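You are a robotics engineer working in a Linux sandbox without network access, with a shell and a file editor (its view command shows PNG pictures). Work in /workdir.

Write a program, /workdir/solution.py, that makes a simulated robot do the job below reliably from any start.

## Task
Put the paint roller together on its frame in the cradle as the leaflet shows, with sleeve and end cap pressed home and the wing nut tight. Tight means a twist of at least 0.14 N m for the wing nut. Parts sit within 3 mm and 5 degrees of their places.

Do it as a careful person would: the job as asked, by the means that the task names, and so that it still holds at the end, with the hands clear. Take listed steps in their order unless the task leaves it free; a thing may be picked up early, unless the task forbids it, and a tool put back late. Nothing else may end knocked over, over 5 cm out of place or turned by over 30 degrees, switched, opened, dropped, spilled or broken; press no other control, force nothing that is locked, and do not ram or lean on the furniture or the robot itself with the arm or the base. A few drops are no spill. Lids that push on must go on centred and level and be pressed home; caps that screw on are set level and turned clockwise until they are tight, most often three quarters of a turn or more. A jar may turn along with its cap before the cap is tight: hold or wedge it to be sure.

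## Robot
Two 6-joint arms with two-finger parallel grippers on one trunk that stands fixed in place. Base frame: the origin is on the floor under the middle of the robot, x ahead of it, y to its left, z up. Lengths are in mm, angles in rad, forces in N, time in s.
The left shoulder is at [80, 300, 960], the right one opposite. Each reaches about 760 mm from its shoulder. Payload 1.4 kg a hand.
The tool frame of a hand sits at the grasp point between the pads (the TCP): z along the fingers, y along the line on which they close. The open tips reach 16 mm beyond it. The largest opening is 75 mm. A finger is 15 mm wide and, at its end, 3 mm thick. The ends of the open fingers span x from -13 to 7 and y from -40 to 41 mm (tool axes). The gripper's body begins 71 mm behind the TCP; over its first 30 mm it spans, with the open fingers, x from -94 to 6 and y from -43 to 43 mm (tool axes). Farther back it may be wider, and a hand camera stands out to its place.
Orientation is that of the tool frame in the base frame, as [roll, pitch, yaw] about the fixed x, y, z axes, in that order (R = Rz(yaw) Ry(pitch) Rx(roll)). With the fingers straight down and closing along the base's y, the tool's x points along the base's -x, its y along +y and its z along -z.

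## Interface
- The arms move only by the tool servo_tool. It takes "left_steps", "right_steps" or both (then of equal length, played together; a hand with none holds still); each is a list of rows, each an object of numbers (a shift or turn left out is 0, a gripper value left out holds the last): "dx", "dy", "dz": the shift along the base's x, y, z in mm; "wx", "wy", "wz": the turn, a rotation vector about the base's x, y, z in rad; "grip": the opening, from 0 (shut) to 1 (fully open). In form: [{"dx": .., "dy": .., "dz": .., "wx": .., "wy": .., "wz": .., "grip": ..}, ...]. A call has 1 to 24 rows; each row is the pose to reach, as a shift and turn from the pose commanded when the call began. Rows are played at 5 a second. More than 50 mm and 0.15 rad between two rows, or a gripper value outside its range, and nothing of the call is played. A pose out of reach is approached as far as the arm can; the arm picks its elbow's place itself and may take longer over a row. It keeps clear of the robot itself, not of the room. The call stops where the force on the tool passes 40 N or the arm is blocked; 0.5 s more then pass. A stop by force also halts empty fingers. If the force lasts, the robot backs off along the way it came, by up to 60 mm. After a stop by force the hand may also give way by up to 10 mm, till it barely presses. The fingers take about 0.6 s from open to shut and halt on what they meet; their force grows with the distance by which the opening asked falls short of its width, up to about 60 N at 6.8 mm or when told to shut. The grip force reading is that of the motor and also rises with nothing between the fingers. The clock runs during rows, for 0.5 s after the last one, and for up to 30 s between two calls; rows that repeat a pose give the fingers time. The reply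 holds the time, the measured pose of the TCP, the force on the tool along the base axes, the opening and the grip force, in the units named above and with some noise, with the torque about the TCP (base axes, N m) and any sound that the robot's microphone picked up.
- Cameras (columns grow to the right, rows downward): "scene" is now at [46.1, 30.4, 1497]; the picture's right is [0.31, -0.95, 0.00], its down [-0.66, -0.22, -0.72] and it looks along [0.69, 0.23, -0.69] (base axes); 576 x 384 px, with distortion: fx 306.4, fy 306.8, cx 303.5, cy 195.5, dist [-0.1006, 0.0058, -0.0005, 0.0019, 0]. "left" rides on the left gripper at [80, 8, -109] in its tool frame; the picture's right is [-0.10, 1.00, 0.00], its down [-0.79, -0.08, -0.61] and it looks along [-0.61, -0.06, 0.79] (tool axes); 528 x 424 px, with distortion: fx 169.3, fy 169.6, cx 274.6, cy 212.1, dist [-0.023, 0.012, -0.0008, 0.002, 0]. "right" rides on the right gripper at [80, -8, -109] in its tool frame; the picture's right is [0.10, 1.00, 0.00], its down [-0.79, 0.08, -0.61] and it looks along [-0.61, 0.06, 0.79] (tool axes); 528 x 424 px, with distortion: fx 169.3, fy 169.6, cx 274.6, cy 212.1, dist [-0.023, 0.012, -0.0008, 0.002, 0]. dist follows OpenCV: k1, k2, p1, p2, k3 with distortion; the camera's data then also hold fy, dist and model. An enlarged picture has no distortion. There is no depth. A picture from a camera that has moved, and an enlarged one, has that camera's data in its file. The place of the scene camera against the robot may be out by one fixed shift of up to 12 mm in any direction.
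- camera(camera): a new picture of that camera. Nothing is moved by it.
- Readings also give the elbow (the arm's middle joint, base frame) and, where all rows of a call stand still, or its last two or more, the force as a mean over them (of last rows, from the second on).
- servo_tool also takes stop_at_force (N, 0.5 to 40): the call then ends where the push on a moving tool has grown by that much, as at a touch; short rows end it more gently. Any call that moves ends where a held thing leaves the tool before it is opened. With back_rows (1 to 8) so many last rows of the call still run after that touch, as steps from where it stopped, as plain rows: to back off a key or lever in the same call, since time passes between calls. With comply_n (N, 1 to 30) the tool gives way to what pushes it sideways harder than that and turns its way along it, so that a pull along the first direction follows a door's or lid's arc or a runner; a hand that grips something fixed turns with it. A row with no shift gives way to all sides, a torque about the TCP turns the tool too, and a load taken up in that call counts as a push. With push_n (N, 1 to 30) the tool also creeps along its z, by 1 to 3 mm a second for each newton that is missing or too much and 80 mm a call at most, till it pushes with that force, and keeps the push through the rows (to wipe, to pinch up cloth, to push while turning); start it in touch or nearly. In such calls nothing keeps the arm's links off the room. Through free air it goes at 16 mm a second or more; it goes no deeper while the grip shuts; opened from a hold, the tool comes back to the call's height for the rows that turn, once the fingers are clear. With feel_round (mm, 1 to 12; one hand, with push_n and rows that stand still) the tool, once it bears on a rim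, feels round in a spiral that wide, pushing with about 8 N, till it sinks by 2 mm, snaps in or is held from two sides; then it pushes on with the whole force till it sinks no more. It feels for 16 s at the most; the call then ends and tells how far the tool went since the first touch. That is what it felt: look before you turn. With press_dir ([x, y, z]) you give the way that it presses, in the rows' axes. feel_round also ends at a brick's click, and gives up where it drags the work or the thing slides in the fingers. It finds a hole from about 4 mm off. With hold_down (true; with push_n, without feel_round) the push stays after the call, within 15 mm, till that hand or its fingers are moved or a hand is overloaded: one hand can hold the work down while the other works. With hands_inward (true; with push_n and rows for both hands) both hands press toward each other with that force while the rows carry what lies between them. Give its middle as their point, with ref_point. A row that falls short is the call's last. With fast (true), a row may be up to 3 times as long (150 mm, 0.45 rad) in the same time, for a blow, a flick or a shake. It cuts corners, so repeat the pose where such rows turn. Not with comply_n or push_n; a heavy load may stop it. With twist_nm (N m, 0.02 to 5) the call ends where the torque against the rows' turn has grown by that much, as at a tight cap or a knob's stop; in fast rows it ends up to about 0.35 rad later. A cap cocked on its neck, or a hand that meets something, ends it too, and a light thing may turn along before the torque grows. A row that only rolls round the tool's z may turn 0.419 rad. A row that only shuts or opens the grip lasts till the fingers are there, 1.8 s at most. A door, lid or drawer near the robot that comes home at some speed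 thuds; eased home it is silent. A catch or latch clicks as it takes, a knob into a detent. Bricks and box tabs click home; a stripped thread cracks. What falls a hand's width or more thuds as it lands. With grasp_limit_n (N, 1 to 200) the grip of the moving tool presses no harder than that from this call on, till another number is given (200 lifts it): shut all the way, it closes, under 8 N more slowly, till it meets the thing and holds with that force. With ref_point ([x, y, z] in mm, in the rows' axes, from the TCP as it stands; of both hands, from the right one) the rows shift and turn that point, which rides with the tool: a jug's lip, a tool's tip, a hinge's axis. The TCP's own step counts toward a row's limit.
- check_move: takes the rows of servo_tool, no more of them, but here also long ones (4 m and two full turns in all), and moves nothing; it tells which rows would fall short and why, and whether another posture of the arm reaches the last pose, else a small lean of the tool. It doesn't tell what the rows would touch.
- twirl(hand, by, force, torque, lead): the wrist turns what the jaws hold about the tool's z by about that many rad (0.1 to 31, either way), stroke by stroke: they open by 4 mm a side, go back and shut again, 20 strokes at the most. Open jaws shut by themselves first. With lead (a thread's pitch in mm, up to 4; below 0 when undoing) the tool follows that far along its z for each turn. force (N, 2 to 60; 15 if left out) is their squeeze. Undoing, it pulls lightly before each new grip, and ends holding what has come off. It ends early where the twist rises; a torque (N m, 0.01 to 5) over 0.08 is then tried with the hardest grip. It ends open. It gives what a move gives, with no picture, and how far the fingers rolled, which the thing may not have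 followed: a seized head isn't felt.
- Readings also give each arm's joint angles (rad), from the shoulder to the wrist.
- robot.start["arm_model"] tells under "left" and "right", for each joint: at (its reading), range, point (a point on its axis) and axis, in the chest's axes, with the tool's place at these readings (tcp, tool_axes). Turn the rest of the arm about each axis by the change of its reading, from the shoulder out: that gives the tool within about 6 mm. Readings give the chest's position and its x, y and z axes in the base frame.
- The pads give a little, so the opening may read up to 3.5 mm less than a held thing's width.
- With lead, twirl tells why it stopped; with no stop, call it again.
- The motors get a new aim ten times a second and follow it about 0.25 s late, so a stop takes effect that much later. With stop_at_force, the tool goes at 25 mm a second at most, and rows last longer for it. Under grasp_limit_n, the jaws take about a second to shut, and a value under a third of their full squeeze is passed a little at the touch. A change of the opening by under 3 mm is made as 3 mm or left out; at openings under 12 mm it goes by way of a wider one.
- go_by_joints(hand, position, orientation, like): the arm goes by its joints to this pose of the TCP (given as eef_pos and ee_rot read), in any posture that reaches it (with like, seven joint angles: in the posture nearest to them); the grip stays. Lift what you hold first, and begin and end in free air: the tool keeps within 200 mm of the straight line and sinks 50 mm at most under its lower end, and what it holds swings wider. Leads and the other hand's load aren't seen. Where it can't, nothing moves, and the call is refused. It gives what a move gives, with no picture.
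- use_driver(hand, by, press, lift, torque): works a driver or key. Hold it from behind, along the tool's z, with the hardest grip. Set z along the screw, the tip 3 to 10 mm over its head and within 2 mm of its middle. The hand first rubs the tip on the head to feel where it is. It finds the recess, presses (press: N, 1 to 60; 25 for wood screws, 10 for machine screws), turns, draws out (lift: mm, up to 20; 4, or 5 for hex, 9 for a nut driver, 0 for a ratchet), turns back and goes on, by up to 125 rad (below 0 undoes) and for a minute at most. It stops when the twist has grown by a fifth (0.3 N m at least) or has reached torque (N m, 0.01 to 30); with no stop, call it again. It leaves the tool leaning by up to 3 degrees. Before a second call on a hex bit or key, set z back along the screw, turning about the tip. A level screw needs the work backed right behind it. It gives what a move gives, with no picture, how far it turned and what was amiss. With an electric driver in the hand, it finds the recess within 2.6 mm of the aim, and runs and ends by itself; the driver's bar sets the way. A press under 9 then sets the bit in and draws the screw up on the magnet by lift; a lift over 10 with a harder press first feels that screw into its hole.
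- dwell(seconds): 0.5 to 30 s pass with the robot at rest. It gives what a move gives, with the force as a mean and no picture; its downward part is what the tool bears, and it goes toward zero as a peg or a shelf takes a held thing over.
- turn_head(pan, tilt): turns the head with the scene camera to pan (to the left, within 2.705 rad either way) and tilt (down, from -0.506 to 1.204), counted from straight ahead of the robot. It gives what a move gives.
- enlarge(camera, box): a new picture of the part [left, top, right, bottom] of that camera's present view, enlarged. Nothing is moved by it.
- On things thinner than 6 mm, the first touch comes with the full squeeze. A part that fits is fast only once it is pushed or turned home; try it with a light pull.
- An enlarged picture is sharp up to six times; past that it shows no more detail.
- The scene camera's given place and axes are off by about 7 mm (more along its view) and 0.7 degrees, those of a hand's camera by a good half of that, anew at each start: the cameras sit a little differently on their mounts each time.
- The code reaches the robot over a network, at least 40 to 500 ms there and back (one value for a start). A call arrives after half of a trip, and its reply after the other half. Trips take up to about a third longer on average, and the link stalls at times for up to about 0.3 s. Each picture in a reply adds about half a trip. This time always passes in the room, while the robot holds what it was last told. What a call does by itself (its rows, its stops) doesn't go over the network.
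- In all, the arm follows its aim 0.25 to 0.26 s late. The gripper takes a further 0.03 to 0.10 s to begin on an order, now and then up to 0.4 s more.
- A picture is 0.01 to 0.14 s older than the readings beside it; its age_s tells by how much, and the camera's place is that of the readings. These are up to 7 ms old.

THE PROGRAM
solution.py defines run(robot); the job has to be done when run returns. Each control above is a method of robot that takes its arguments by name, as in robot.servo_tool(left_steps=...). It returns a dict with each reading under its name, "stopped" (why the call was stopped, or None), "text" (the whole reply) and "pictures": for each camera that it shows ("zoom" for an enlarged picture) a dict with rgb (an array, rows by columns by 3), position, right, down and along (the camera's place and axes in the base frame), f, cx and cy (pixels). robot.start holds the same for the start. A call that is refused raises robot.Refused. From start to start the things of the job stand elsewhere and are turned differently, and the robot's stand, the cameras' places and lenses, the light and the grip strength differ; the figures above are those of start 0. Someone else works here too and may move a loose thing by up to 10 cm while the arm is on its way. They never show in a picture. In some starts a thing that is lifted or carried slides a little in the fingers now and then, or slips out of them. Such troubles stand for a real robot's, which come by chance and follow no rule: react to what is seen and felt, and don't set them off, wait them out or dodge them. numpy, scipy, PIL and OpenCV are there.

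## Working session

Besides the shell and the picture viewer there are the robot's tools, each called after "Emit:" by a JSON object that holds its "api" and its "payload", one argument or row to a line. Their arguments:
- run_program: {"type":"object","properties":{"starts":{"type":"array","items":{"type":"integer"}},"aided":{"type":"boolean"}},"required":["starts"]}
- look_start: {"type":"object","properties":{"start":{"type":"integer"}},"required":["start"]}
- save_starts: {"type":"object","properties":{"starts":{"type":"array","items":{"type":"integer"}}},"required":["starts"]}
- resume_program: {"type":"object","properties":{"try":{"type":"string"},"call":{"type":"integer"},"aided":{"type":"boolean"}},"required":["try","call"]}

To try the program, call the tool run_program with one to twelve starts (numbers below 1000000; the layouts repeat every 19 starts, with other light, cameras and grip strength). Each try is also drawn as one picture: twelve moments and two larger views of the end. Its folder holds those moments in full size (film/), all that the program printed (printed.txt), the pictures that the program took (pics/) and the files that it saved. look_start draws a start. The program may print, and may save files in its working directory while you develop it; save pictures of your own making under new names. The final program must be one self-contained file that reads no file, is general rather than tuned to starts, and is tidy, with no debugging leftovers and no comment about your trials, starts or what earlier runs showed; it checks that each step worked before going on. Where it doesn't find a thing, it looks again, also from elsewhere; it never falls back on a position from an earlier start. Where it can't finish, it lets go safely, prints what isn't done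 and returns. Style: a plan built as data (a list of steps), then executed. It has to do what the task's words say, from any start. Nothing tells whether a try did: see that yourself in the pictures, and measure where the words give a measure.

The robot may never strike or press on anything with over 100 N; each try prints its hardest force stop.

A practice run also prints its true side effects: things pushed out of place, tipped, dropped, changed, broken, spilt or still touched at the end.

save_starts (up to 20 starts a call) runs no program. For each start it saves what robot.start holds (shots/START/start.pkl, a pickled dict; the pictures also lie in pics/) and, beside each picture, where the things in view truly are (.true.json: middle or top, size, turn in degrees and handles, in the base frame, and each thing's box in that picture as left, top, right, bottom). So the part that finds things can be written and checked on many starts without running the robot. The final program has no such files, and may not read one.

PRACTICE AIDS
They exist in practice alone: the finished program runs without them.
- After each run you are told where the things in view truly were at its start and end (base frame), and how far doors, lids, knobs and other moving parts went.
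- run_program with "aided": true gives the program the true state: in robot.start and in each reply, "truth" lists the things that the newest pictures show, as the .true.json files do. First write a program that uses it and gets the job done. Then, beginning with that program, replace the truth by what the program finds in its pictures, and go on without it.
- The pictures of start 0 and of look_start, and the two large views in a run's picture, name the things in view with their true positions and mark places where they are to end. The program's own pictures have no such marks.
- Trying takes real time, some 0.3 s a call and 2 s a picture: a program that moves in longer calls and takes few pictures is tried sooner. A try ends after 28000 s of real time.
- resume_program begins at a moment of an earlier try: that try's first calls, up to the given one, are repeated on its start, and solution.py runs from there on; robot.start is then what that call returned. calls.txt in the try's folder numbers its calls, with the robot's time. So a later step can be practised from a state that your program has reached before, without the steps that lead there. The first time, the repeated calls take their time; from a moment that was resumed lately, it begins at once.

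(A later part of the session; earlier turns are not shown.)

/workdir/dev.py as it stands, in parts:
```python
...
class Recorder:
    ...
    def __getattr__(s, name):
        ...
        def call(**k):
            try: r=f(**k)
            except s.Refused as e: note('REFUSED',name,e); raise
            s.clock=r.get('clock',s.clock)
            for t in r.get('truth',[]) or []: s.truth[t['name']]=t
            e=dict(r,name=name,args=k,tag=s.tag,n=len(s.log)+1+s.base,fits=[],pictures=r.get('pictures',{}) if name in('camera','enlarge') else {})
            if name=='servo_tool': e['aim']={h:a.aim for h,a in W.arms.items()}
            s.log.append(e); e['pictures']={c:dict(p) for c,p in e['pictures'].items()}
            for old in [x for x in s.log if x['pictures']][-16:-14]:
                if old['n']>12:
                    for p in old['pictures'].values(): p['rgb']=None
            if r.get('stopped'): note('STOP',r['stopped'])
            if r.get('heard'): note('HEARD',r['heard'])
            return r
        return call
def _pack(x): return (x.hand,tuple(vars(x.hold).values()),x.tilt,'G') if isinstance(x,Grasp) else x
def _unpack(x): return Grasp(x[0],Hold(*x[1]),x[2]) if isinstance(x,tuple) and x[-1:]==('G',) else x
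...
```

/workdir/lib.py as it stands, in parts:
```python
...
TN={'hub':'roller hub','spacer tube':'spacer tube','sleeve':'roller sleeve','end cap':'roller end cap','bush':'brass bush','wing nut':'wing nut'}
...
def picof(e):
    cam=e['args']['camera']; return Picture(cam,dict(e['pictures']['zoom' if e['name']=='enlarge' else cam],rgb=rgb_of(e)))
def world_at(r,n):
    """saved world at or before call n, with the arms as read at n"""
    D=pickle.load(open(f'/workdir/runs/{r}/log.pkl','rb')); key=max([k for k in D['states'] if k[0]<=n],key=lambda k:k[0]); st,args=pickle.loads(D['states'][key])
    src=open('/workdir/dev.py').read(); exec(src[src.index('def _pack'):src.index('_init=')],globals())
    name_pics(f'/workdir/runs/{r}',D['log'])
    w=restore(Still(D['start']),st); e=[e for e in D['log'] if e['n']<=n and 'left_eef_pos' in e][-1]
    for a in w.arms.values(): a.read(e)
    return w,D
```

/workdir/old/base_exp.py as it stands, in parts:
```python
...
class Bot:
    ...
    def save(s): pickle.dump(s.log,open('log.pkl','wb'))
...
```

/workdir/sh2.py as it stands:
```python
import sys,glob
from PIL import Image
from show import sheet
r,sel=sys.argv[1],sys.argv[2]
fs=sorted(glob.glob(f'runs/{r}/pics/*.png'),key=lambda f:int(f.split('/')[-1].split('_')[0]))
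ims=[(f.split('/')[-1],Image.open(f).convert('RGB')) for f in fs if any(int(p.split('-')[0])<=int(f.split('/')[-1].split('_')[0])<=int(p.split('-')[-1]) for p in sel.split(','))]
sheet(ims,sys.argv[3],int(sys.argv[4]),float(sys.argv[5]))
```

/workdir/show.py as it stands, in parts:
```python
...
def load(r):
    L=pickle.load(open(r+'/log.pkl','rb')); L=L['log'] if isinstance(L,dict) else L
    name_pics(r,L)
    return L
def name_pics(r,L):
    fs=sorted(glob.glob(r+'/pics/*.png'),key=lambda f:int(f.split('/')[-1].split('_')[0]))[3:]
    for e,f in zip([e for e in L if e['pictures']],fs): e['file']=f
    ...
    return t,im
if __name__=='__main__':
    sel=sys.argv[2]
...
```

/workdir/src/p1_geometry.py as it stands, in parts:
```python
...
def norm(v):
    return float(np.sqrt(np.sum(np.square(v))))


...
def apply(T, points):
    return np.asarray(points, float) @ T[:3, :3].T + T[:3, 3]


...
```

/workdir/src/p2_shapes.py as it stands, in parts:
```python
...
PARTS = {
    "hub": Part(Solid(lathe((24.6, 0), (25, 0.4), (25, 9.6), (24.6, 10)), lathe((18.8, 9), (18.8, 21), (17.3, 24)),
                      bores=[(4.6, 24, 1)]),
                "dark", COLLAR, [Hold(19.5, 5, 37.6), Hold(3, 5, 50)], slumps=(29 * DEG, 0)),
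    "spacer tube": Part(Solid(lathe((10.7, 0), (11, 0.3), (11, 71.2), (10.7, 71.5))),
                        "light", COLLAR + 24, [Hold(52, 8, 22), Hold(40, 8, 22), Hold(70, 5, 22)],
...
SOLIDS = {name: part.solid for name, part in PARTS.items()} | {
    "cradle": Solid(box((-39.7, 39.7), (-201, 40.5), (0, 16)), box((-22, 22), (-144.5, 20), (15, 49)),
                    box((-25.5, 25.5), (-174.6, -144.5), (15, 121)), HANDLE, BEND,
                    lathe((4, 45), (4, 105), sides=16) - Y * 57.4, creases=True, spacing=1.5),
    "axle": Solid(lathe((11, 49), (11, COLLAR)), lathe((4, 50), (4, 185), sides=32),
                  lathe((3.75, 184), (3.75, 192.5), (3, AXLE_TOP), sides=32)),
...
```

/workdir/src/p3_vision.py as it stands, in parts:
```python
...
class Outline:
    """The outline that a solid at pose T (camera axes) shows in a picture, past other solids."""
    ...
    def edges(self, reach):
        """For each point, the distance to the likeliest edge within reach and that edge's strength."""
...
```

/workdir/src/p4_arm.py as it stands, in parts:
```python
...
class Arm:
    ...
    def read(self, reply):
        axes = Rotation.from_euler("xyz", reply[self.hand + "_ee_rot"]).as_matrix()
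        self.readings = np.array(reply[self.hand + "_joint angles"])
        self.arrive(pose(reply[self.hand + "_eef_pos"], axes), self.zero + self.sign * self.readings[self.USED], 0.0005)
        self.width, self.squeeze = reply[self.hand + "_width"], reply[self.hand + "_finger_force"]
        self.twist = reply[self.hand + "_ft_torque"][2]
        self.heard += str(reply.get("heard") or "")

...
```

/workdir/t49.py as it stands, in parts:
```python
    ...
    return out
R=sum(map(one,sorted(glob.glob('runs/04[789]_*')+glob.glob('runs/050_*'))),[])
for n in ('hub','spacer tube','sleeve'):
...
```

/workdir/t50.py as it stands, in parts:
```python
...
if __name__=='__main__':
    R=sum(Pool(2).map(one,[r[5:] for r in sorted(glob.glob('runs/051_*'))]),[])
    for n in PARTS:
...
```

View /workdir/v/m1.png

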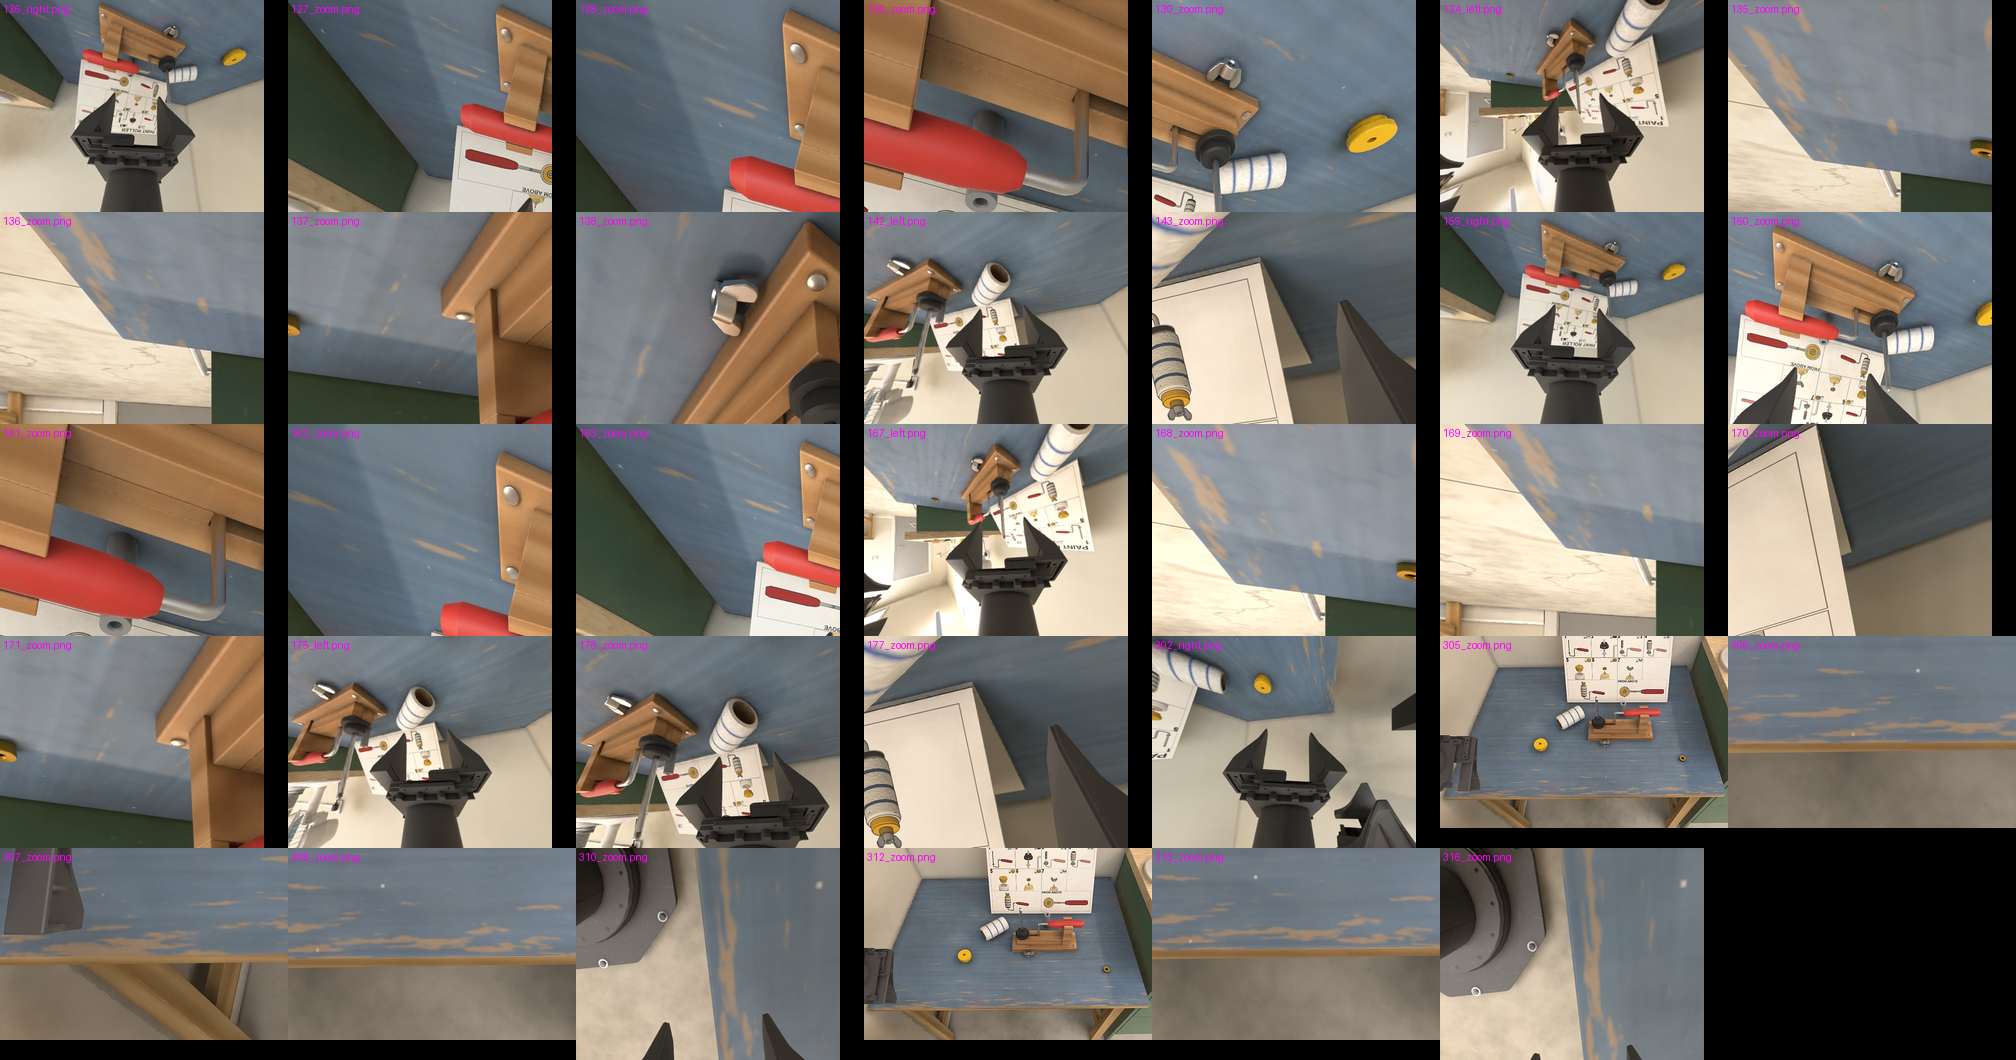

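```bash
cd /workdir; python3 show.py runs/051_start90 '87-102' v/m1.png 6 0.6; python3 sh2.py 052_start108 '376-398' v/m2.png 4 0.7; python3 - <<'E'
from PIL import Image
a,b=Image.open('/workdir/v/m1.png'),Image.open('/workdir/v/m2.png'); W=Image.new('RGB',(max(a.width,b.width),a.height+b.height)); W.paste(a,(0,0)); W.paste(b,(0,a.height)); W.save('/workdir/v/m1.png')
E
cat > t51.py <<'E'
from lib import *
import glob
from multiprocessing import Pool
def measures(o):
    blur=np.hypot(0.3,0.06*o.picture.f[0]/norm(apply(o.T,o.points.mean(0))))
    g,s=o.edges(2); v=s*np.exp(-(g/(3*blur))**2)
    K=np.exp(4*(o.normals@o.normals.T-1)); w=1/K.sum(1)
    loc=(K@v)/K.sum(1)
    return float(v.mean()),float((v*w).sum()/w.sum()),float(loc.min())
def one(r):
    out=[]
    D=pickle.load(open(r+'/log.pkl','rb')); name_pics(r,D['log']); tr={}
    src=open('/workdir/dev.py').read(); exec(src[src.index('def _pack'):src.index('_init=')],globals())
    for e in D['log']:
        for t in e.get('truth',[]) or []: tr[t['name']]=t
        if e['pictures'] and e['name']=='enlarge' and e['tag'].split()[:1] in (['survey'],['search']):
            P=None
            for f in e['fits']:
                n=f['name']
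                if n in PARTS and TN[n] in tr and f['merit']>0.4:
                    P=P or picof(e)
                    if P.camera=='scene' and P.f[0]<700: continue
                    c=apply(P.reported@f['T'],Z*PARTS[n].height/2); d=norm(c-tr[TN[n]]['centre'])
                    o=Outline(P,SOLIDS[n],f['T'],[],most=2000); k=np.linalg.norm(o.pixels[:,None]-f['px'],axis=2).min(1)<2
                    o.points,o.pixels,o.normals=o.points[k],o.pixels[k],o.normals[k]
                    if len(o)<15: continue
                    other=min([norm(c-t['centre']) for k,t in tr.items() if k in TN.values() and k!=TN[n]])
                    out.append((n,bool(d<32),bool(other<50),round(float(f['merit']),2),*np.round(measures(o),2).tolist(),r[5:8]+'_'+r[-2:],e['n'],P.camera))
    return out
if __name__=='__main__':
    R=sum(Pool(2).map(one,sorted(glob.glob('runs/04[789]_*')+glob.glob('runs/051_*'))),[])
    for n in PARTS:
        g=[x for x in R if x[0]==n and x[1] and x[3]>0.55]; b=[x for x in R if x[0]==n and not x[1] and not x[2]]
        print(n,'true',len(g),*[np.percentile([x[k] for x in g],[0,5,50]) for k in (3,4,5,6)])
        print('   lowest',[x[3:] for x in sorted(g,key=lambda x:x[5])[:4]])
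        print('   false',len(b),[x[3:] for x in sorted(b,key=lambda x:-x[3])[:6]])
E
OMP_NUM_THREADS=1 python3 t51.py
```

```text
hub true 82 [0.63 0.83 0.87] [0.64 0.83 0.88] [0.64 0.84 0.88] [0.41 0.65 0.78]
   lowest [(0.63, 0.64, 0.64, 0.46, '049_62', 75, 'scene'), (0.66, 0.67, 0.69, 0.41, '049_62', 88, 'right'), (0.83, 0.83, 0.82, 0.74, '049_62', 421, 'left'), (0.82, 0.82, 0.83, 0.65, '049_62', 401, 'scene')]
   false 2 [(0.51, 0.55, 0.5, 0.32, '049_71', 24, 'scene'), (0.42, 0.45, 0.41, 0.16, '048_55', 23, 'scene')]
spacer tube true 53 [0.72 0.76 0.85] [0.75 0.77 0.86] [0.7  0.76 0.84] [0.36 0.49 0.65]
   lowest [(0.75, 0.76, 0.7, 0.36, '051_78', 31, 'scene'), (0.78, 0.79, 0.74, 0.44, '049_59', 29, 'scene'), (0.72, 0.75, 0.75, 0.5, '048_52', 100, 'scene'), (0.77, 0.78, 0.76, 0.49, '049_72', 26, 'scene')]
   false 11 [(0.6, 0.6, 0.44, 0.14, '049_71', 28, 'scene'), (0.56, 0.57, 0.49, 0.31, '047_38', 24, 'scene'), (0.51, 0.51, 0.38, 0.11, '048_55', 28, 'scene'), (0.5, 0.51, 0.44, 0.14, '048_44', 22, 'scene'), (0.48, 0.5, 0.43, 0.08, '048_52', 22, 'scene'), (0.48, 0.48, 0.43, 0.13, '049_68', 24, 'scene')]
sleeve true 140 [0.68 0.73 0.84] [0.68 0.73 0.85] [0.66 0.72 0.83] [0.11 0.45 0.7 ]
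   lowest [(0.68, 0.68, 0.66, 0.31, '048_55', 165, 'scene'), (0.69, 0.7, 0.69, 0.42, '051_82', 158, 'scene'), (0.72, 0.72, 0.7, 0.43, '047_47', 144, 'scene'), (0.7, 0.7, 0.7, 0.46, '048_52', 175, 'scene')]
   false 1 [(0.44, 0.46, 0.45, 0.14, '051_94', 155, 'scene')]
end cap true 108 [0.56 0.61 0.89] [0.56 0.61 0.89] [0.61 0.65 0.89] [0.16 0.32 0.8 ]
   lowest [(0.57, 0.57, 0.61, 0.17, '049_68', 267, 'scene'), (0.58, 0.58, 0.61, 0.28, '049_68', 345, 'scene'), (0.56, 0.56, 0.61, 0.22, '049_68', 516, 'scene'), (0.57, 0.57, 0.61, 0.16, '049_68', 689, 'scene')]
   false 49 [(0.6, 0.61, 0.54, 0.29, '049_72', 645, 'right'), (0.5, 0.54, 0.51, 0.19, '049_71', 24, 'scene'), (0.48, 0.48, 0.39, 0.17, '049_72', 847, 'right'), (0.47, 0.5, 0.46, 0.21, '048_55', 23, 'scene'), (0.47, 0.48, 0.41, 0.13, '049_72', 306, 'scene'), (0.47, 0.48, 0.42, 0.12, '049_72', 320, 'scene')]
bush true 53 [0.8  0.83 0.87] [0.8  0.83 0.87] [0.81 0.82 0.88] [0.5  0.58 0.7 ]
   lowest [(0.81, 0.81, 0.81, 0.5, '047_50', 59, 'scene'), (0.8, 0.8, 0.81, 0.58, '048_52', 25, 'scene'), (0.82, 0.82, 0.82, 0.53, '047_50', 406, 'scene'), (0.83, 0.83, 0.82, 0.67, '048_69', 59, 'scene')]
   false 11 [(0.62, 0.64, 0.62, 0.39, '048_57', 25, 'scene'), (0.59, 0.6, 0.59, 0.39, '047_38', 27, 'scene'), (0.59, 0.6, 0.59, 0.41, '048_44', 25, 'scene'), (0.59, 0.61, 0.59, 0.35, '049_76', 25, 'scene'), (0.46, 0.48, 0.45, 0.14, '047_20', 31, 'scene'), (0.45, 0.47, 0.46, 0.1, '048_45', 25, 'scene')]
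wing nut true 84 [0.59 0.62 0.71] [0.6  0.62 0.71] [0.62 0.63 0.71] [0.42 0.43 0.56]
   lowest [(0.64, 0.64, 0.62, 0.46, '047_20', 442, 'scene'), (0.59, 0.6, 0.62, 0.46, '048_45', 508, 'scene'), (0.6, 0.6, 0.63, 0.46, '047_46', 29, 'scene'), (0.62, 0.62, 0.63, 0.5, '047_53', 607, 'scene')]
   false 2 [(0.43, 0.43, 0.44, 0.28, '049_68', 24, 'scene'), (0.42, 0.44, 0.42, 0.24, '049_73', 24, 'scene')]
```

View /workdir/v/m1.png

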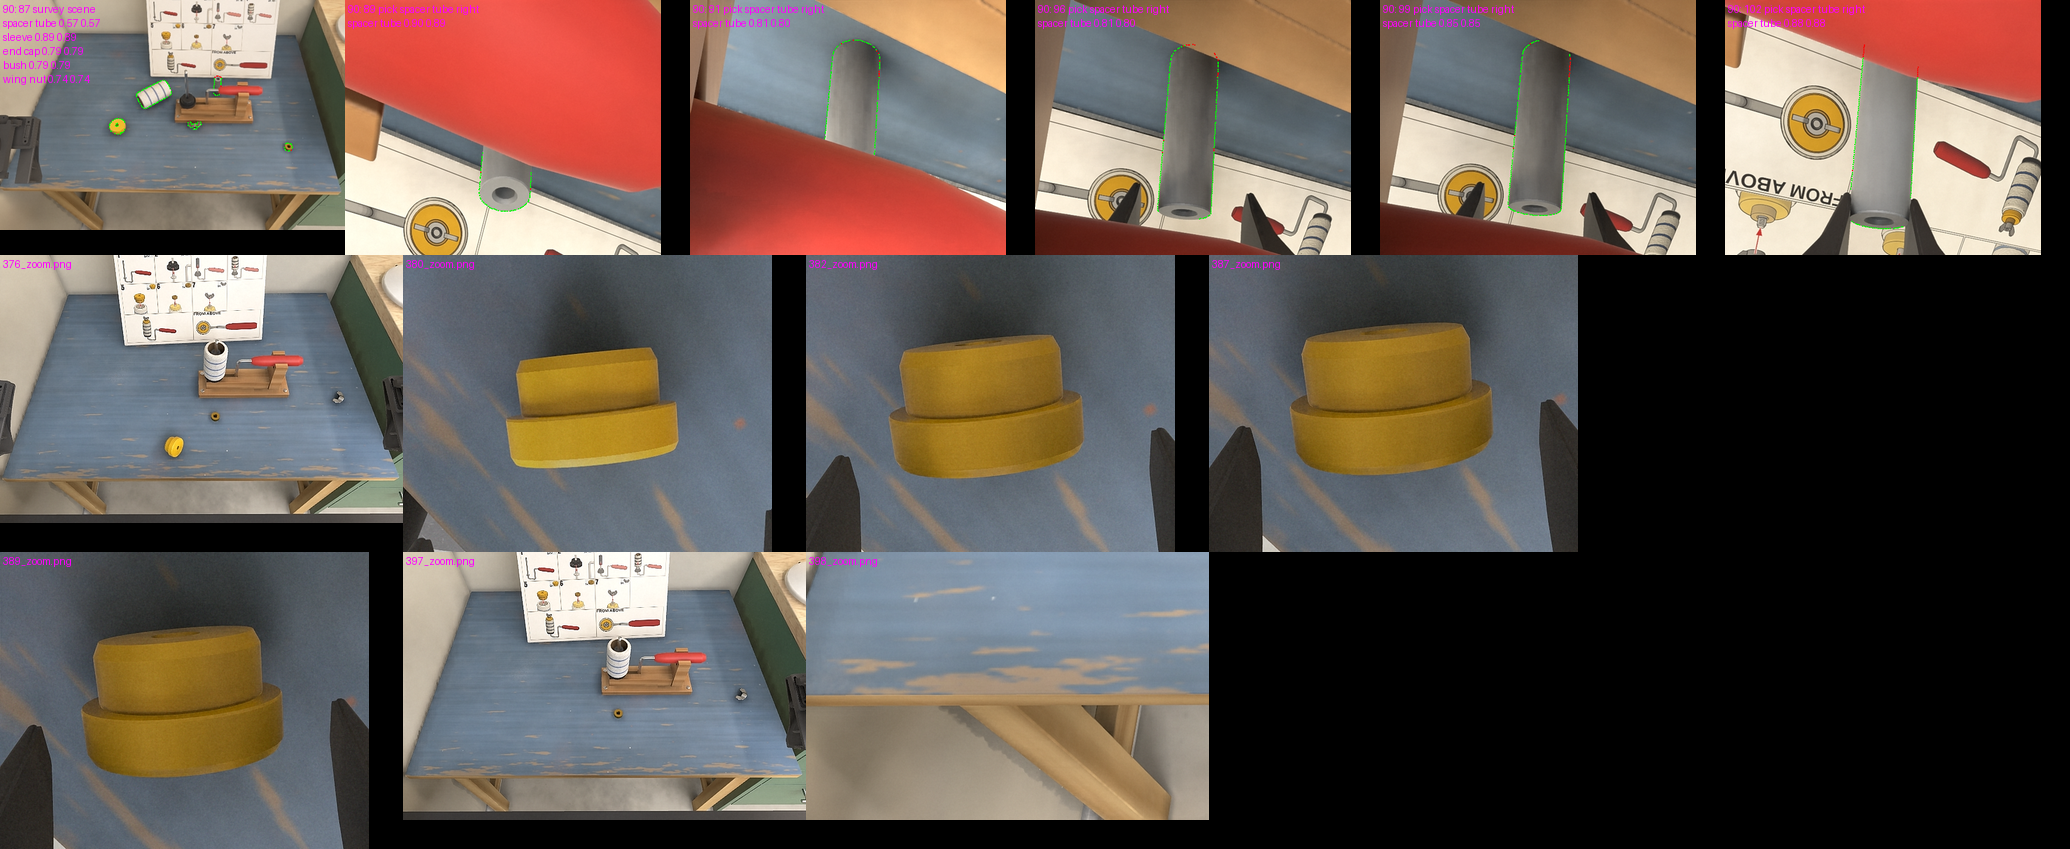

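```bash
cd /workdir && ls && wc -l src/*
```

```text
build.py
dev.py
dimfit.py
dimfit2.py
e1.py
e2.py
e3.py
e50.py
e51.py
e52.py
e53.py
ed.py
fingerD.pkl
fingerD2.pkl
fingerfit.py
follows.npy
jogs.npy
lib.py
montage.py
old
pics
pv.py
runs
sh2.py
shots
show.py
solution.py
src
start0
t10.py
t11.py
t12.py
t13.out
t13.py
t14.py
t15.py
t16.py
t17.py
t18.py
t18b.out
t19.py
t20.py
t21.py
t22.py
t23.py
t24.py
t25.py
t26.py
t27.py
t30.py
t31.py
t32.py
t33.py
t34.py
t35.py
t36.py
t37.py
t38.py
t39.py
t40.py
t41.py
t42.py
t43.py
t44.py
t45.py
t46.py
t47.pkl
t47.py
t48.py
t49.py
t5.py
t50.py
t51.py
t6.py
t7.pkl
t7.py
t8.py
t9.py
v
x1.py
x10.py
x2.py
x20.py
x3.py
x4.py
x5.py
x6.py
x7.py
x8.py
x9.py
xlib.py
   185 src/p1_geometry.py
   147 src/p2_shapes.py
   167 src/p3_vision.py
   229 src/p4_arm.py
   228 src/p5_world.py
   148 src/p6_survey.py
   312 src/p7_planning.py
   460 src/p8_skills.py
   289 src/p9_job.py
  2165 total
```

```bash
cd /workdir && cat src/p1* src/p2*
```

```text
"""Assembles the paint roller on its frame: hub, spacer tube, sleeve, end cap, bush and wing nut.

The arms are soft and their readings are off, so all work goes by sight.  The outlines of known
shapes are fitted in the pictures, and one Kalman filter keeps the poses of the things together
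with the errors of the arms and cameras.  Lengths are in mm, angles in rad, poses 4 x 4 matrices.
"""
import contextlib
import functools
import itertools
from dataclasses import dataclass

import cv2
import numpy as np
from scipy.sparse.csgraph import dijkstra
from scipy.spatial import ConvexHull
from scipy.spatial.transform import Rotation

X, Y, Z = np.eye(3)
DEG = np.pi / 180
HANDS = ("left", "right")


# ------------------------------------------------------------------------------------- geometry

def norm(v):
    return float(np.sqrt(np.sum(np.square(v))))


def unit(v):
    return v / np.maximum(np.linalg.norm(v, axis=-1, keepdims=True), 1e-12)


def rot(v):
    return cv2.Rodrigues(np.asarray(v, float))[0]


def rotvec(R):
    return Rotation.from_matrix(R).as_rotvec()


def angle(a, b):
    return float(np.arctan2(norm(np.cross(a, b)), np.dot(a, b)))


def wrap(a, period=2 * np.pi):
    return (a + period / 2) % period - period / 2


def swing(a, b):
    """The smallest rotation that takes direction a to direction b."""
    return rot(unit(np.cross(a, b)) * angle(a, b))


def pose(p=(0, 0, 0), R=np.eye(3)):
    T = np.eye(4)
    T[:3, :3], T[:3, 3] = R, p
    return T


def turn(v):
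    return pose(R=rot(v))


def nudge(d):
    """The pose of a shift d[:3] and a rotation vector d[3:]."""
    return pose(d[:3], rot(d[3:]))


def offset(A, B):
    """The nudge that takes pose A to pose B, in the axes of A."""
    D = inv(A) @ B
    return np.r_[D[:3, 3], rotvec(D[:3, :3])]


def inv(T):
    return pose(-T[:3, :3].T @ T[:3, 3], T[:3, :3].T)


def adjoint(T):
    """The matrix that turns a nudge in the axes of pose T into a twist in the outer axes."""
    R = T[:3, :3]
    return np.block([[R, np.cross(T[:3, 3], R.T).T], [0 * R, R]])


def root(cov):
    """A matrix that turns unit noise into noise of this covariance."""
    values, vectors = np.linalg.eigh(cov)
    return vectors * np.sqrt(np.maximum(values, 0))


def apply(T, points):
    return np.asarray(points, float) @ T[:3, :3].T + T[:3, 3]


def lean(heading, tilt, roll=0.0):
    """The tool's axes with the fingers tilted from straight down toward a heading."""
    return rot(Z * heading) @ rot(Y * (np.pi - tilt)) @ rot(Z * roll)


def yaw_of(T):
    """How far a pose is turned about the upright, going by its y axis."""
    return float(np.arctan2(-T[0, 1], T[1, 1]))


def lathe(*profile, sides=48):
    """The corners of a body of revolution about z with a profile of (radius, height)."""
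    a = np.arange(sides) * 2 * np.pi / sides
    return np.array([(r * np.cos(t), r * np.sin(t), z) for r, z in profile for t in a])


def box(xs, ys, zs):
    return np.array(list(itertools.product(xs, ys, zs)), float)


class Solid:
    """A union of convex pieces, each given by its corners, with points along their edges.

    Bores are (radius, height, facing) of a round mouth in a face that looks up (1) or down (-1).
    With creases, sharp edges count as outline even where both their faces are in view.
    """

    def __init__(self, *pieces, bores=(), creases=False, spacing=0.8):
        self.pieces, self.corners = pieces, np.vstack(pieces)
        self.centre = (self.corners.min(0) + self.corners.max(0)) / 2
        self.planes, rows = [], []
        for corners in pieces:
            hull = ConvexHull(corners)
            self.planes.append(np.unique(hull.equations.round(5), axis=0))
            for i, j in itertools.product(range(len(hull.simplices)), range(3)):
                k = hull.neighbors[i, j]
                n1, n2 = hull.equations[i, :3], hull.equations[k, :3]
                if k > i and n1 @ n2 < 0.9999:
                    a, b = corners[np.delete(hull.simplices[i], j)]
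                    count = max(1, round(norm(b - a) / spacing))
                    points = a + np.outer((np.arange(count) + 0.5) / count, b - a)
                    rows.append(np.c_[points, np.tile(np.r_[unit(b - a), n1, n2], (count, 1))])
        rows = np.vstack(rows)
        touching = sum((rows[:, :3] @ p[:, :3].T + p[:, 3]).max(1) < 0.02 for p in self.planes)
        rows = [rows[touching < 2]]
        for radius, height, facing in bores:
            points = lathe((radius, height), sides=40)
            rows.append(np.c_[points, unit(np.cross(Z, points)), np.tile(np.r_[Z, Z] * facing, (40, 1))])
        self.points, self.along, self.side1, self.side2 = np.split(np.vstack(rows), 4, axis=1)
        bend = (self.side1 * self.side2).sum(1)
        self.marked = (bend > 0.99999) | (creases & (bend < 0.3))

    def outline(self, eye):
        """Points of the pieces' outlines as seen from eye, with their directions and outward normals."""
        view = unit(eye - self.points)
        a, b = (view * self.side1).sum(1), (view * self.side2).sum(1)
        keep = (a * b < 0) | (self.marked & (np.minimum(a, b) > 0.2))
        return self.points[keep], self.along[keep], unit((self.side1 + self.side2)[keep])

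    def fences(self):
        """A few planes round each piece."""
        facings = np.vstack([lathe((1, 0), sides=16), Z, -Z])
        return [planes if len(planes) < 18 else np.c_[facings, -(corners @ facings.T).max(0)]
                for planes, corners in zip(self.planes, self.pieces)]

    def gap(self, points):
        """How far each point is outside the solid, at least."""
        return np.min([(points @ fence[:, :3].T + fence[:, 3]).max(-1) for fence in self.fences], axis=0)

    @functools.lru_cache(maxsize=64)
    def dots(self, spacing):
        """Points spread over the surface."""
        found = []
        for corners in self.pieces:
            for triangle in corners[ConvexHull(corners).simplices]:
                n = int(np.linalg.norm(triangle - np.roll(triangle, 1, 0), axis=1).max() / spacing) + 1
                found += [np.array([i, j, n - i - j]) @ triangle / n for i in range(n + 1) for j in range(n + 1 - i)]
        found = np.vstack([self.corners, found])
        return found[np.unique((found / spacing).round(), axis=0, return_index=True)[1]]

    def hides(self, eye, points, margin=0.0):
        """Whether the solid, grown by margin, lies between the eye and each point."""
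        hidden = np.zeros(len(points), bool)
        for planes in self.planes:
            start = planes[:, :3] @ eye + planes[:, 3] - margin
            slope = (points - eye) @ planes[:, :3].T
            t = -start / np.where(np.abs(slope) < 1e-9, 1e-9, slope)
            enter = np.where(slope < 0, t, 0).max(1, initial=0)
            hidden |= enter < np.where(slope < 0, 1, t).min(1, initial=1)
        return hidden


# --------------------------------------------------------------------------------------- shapes

TABLE = 740.0                       # height of the table's top
COLLAR, AXLE_TOP = 52.6, 194.0      # heights over the table
SLEEVE, CAP, NUT = "sleeve", "end cap", "wing nut"
FLIP, LIE = turn(Y * np.pi), turn(Y * np.pi / 2)


@dataclass(frozen=True)
class Hold:
    """A place for the fingers on a part.  Only plain ones, across its axis, serve for mounting it."""

    station: float              # height on the part's axis
    depth: float                # how far that lies behind the fingertips
    width: float                # between the fingers
    side: float = 0             # how far off the axis: on the wall, with one finger in the bore
    roll: float = 0             # how far the fingers' line is turned toward the axis

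    @property
    def plain(self):
        return not self.side and not self.roll

    @property
    def point(self):
        """The middle between the pads.  A finger that slants into a bore is centred in it."""
        return np.array([7 if self.side else 0, self.side, self.station])

    @property
    def tilts(self):
        """The angles that the fingers may make with the part's axis."""
        return (np.arange(40, 61, 4) if self.side else np.arange(-148, 149, 4)) * DEG

    @property
    def opening(self):
        return min(self.width + 22, 75)

    @property
    def entry(self):
        """The way along the part's axis by which the fingers come in."""
        return 24 if self.side else 0


@dataclass
class Part:
    """A part's solid has its origin in the middle of its lower face, and z up as assembled."""

    solid: Solid
    colours: str                # how it may look: "yellow", "dark" or "light"
    seat: float                 # height over the table at which its lower face belongs
    holds: list                 # the best first
    squeeze: float = 25         # N
    likeness: float = 0.6       # the least merit of a fit by which it is recognised
    reversible: bool = False    # it looks the same either way up
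    mouth: float = AXLE_TOP     # height at which it begins to be guided
    snug: float = 0             # how far above its seat it stays till it is pressed or screwed home
    slumps: tuple = (0,)        # how far its top may sink from level when it lies on its side, the steadiest first
    winged: bool = False        # not round

    def __post_init__(self):
        self.height = self.solid.corners[:, 2].max()
        self.radius = self.solid.corners[:, 1].max()
        self.width = self.holds[0].width

    def rests(self):
        """The ways it can rest on the table, upright and lying first: the pose of each, and the period of its yaw."""
        rests = [(np.eye(4), np.pi if self.winged else 0)]
        rests += [(LIE @ turn(Y * slump), np.pi if self.reversible else 2 * np.pi) for slump in self.slumps]
        if not self.reversible:
            rests += [(FLIP, rests[0][1])]
        if self.winged:
            rests += [(LIE @ turn(Z * roll), 2 * np.pi) for roll in (-0.37, 0.37)]
        middle = pose(-Z * self.height / 2)
        return [(pose(-Z * apply(T @ middle, self.solid.corners)[:, 2].min()) @ T @ middle, period)
                for T, period in rests]


def wing(side):
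    outline = [(7, 0.9), (13.1, 2.25), (19.7, 11.55), (19.1, 18.6), (17.4, 20.1), (13, 20.9), (10.6, 19.1), (7, 10)]
    return np.array([(x, side * r, z) for r, z in outline for x in (-1.6, 1.6)])


PARTS = {
    "hub": Part(Solid(lathe((24.6, 0), (25, 0.4), (25, 9.6), (24.6, 10)), lathe((18.8, 9), (18.8, 21), (17.3, 24)),
                      bores=[(4.6, 24, 1)]),
                "dark", COLLAR, [Hold(19.5, 5, 37.6), Hold(3, 5, 50)], slumps=(29 * DEG, 0)),
    "spacer tube": Part(Solid(lathe((10.7, 0), (11, 0.3), (11, 71.2), (10.7, 71.5))),
                        "light", COLLAR + 24, [Hold(52, 8, 22), Hold(40, 8, 22), Hold(70, 5, 22)],
                        likeness=0.64, reversible=True),
    SLEEVE: Part(Solid(lathe((24.7, 0), (26.3, 1.5), (28.2, 5), (28.2, 95), (26.3, 98.5), (24.7, 100)),
                       bores=[(20.4, 0, -1), (20.4, 100, 1)]),
                 "light", COLLAR + 10, [Hold(station, 13, 56) for station in (60, 74, 46, 32)]
                 + [Hold(92, 6, 14, side) for side in (-21, 21)],
                 squeeze=15, likeness=0.5, reversible=True, mouth=COLLAR + 24, snug=12),
    CAP: Part(Solid(lathe((17.25, 0), (18.75, 3), (18.75, 15)), lathe((22.7, 14), (23, 14.3), (23, 24.6), (21.6, 26)),
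                    bores=[(4.6, 26, 1)]),
              "yellow", COLLAR + 96, [Hold(24, 5, 46), Hold(4, 5, 37.5)], likeness=0.55, snug=14, slumps=(0, -16 * DEG)),
    "bush": Part(Solid(lathe((10.5, 0), (11, 0.5), (11, 8.5), (10.5, 9)), spacing=0.5),
                 "yellow", COLLAR + 122, [Hold(10, 5, 22), Hold(4.5, 5, 22)], reversible=True),
    NUT: Part(Solid(lathe((8.9, 0), (8.9, 10.6)), wing(1), wing(-1), bores=[(5.3, 0, -1), (5.3, 10.6, 1)],
                    creases=True, spacing=0.5),
              "light or dark", COLLAR + 132.7, [Hold(station, 5, 40) for station in (14.5, 11.5, 8.5)]
              + [Hold(8, 4, 14, roll=roll) for roll in (-np.pi / 2, np.pi / 2)],
              likeness=0.48, snug=7.5, slumps=(0, 35 * DEG), winged=True),
}

SHANK = pose(Z * 113.3, rot(X * np.pi / 2))
HANDLE = apply(SHANK, lathe((8, 91), (13, 110), (13, 205), (8, 217), sides=24))
BEND = apply(SHANK, lathe((4, 60), (4, 92), sides=16))
SOLIDS = {name: part.solid for name, part in PARTS.items()} | {
    "cradle": Solid(box((-39.7, 39.7), (-201, 40.5), (0, 16)), box((-22, 22), (-144.5, 20), (15, 49)),
                    box((-25.5, 25.5), (-174.6, -144.5), (15, 121)), HANDLE, BEND,
                    lathe((4, 45), (4, 105), sides=16) - Y * 57.4, creases=True, spacing=1.5),
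    "axle": Solid(lathe((11, 49), (11, COLLAR)), lathe((4, 50), (4, 185), sides=32),
                  lathe((3.75, 184), (3.75, 192.5), (3, AXLE_TOP), sides=32)),
    "leaflet": Solid(apply(turn(Y * 30 * DEG), box((0, 3), (-210, 210), (0, 306))), spacing=3),
}


@functools.cache
def assembly(*names):
    """The axle with some parts on their seats, as one solid."""
    seated = [piece + Z * PARTS[name].seat for name in names for piece in SOLIDS[name].pieces]
    return Solid(*SOLIDS["axle"].pieces, *seated)


@functools.lru_cache(maxsize=64)
def gripper(width):
    """The fingers at an opening, in tool axes."""
    tip = [(x, y, 16) for x in (6.3, -5) for y in (0, 2.8)]
    kink = [(6.3, 0, -11.1), (6.3, 7.6, -11.1), (-15.8, 0, 4), (-15.8, 4.3, 4)]
    heel = [(6.3, 2.9, -50), (6.3, 23.7, -50), (-64.4, 2.9, -50), (-64.4, 19.9, -50)]
    carriage = box((-80, 6.3), (-5, 25), (-75, -50.5))
    return Solid(*[(np.array(piece) + Y * width / 2) * [1, side, 1]
                   for piece in (tip + kink, kink + heel, carriage) for side in (1, -1)])


BLIND = Solid(box((-94, 8), (-66, 66), (-105, -46)), spacing=50)    # the fingers' slide, at any opening
PALM = Solid(box((-94, 7), (-43, 43), (-101, -68)), lathe((31, -222), (31, -100), sides=12) - X * 44,
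             box((-15, 80), (-12, 12), (-126, -108)), box((72, 101), (-22, 22), (-132, -102)), spacing=50)
WRIST = Solid(box((-50, 32), (-36, 36), (-32, 40)),
              apply(pose(Z * 71) @ LIE, lathe((34, -99), (34, -34), sides=12)), spacing=50)
FOREARM = Solid(box((-90, 40), (-45, 45), (-40, 60)),
                np.vstack([box((-90, -25), (-32, 32), [30]), box((-40, 32), (-32, 32), [240])]), spacing=50)
UPPER_ARM = Solid(box((-45, 45), (-45, 45), (60, 305)), spacing=50)
LIMBS = {1: UPPER_ARM, 2: FOREARM, 3: WRIST, 6: PALM}               # by the link that each rides on
```

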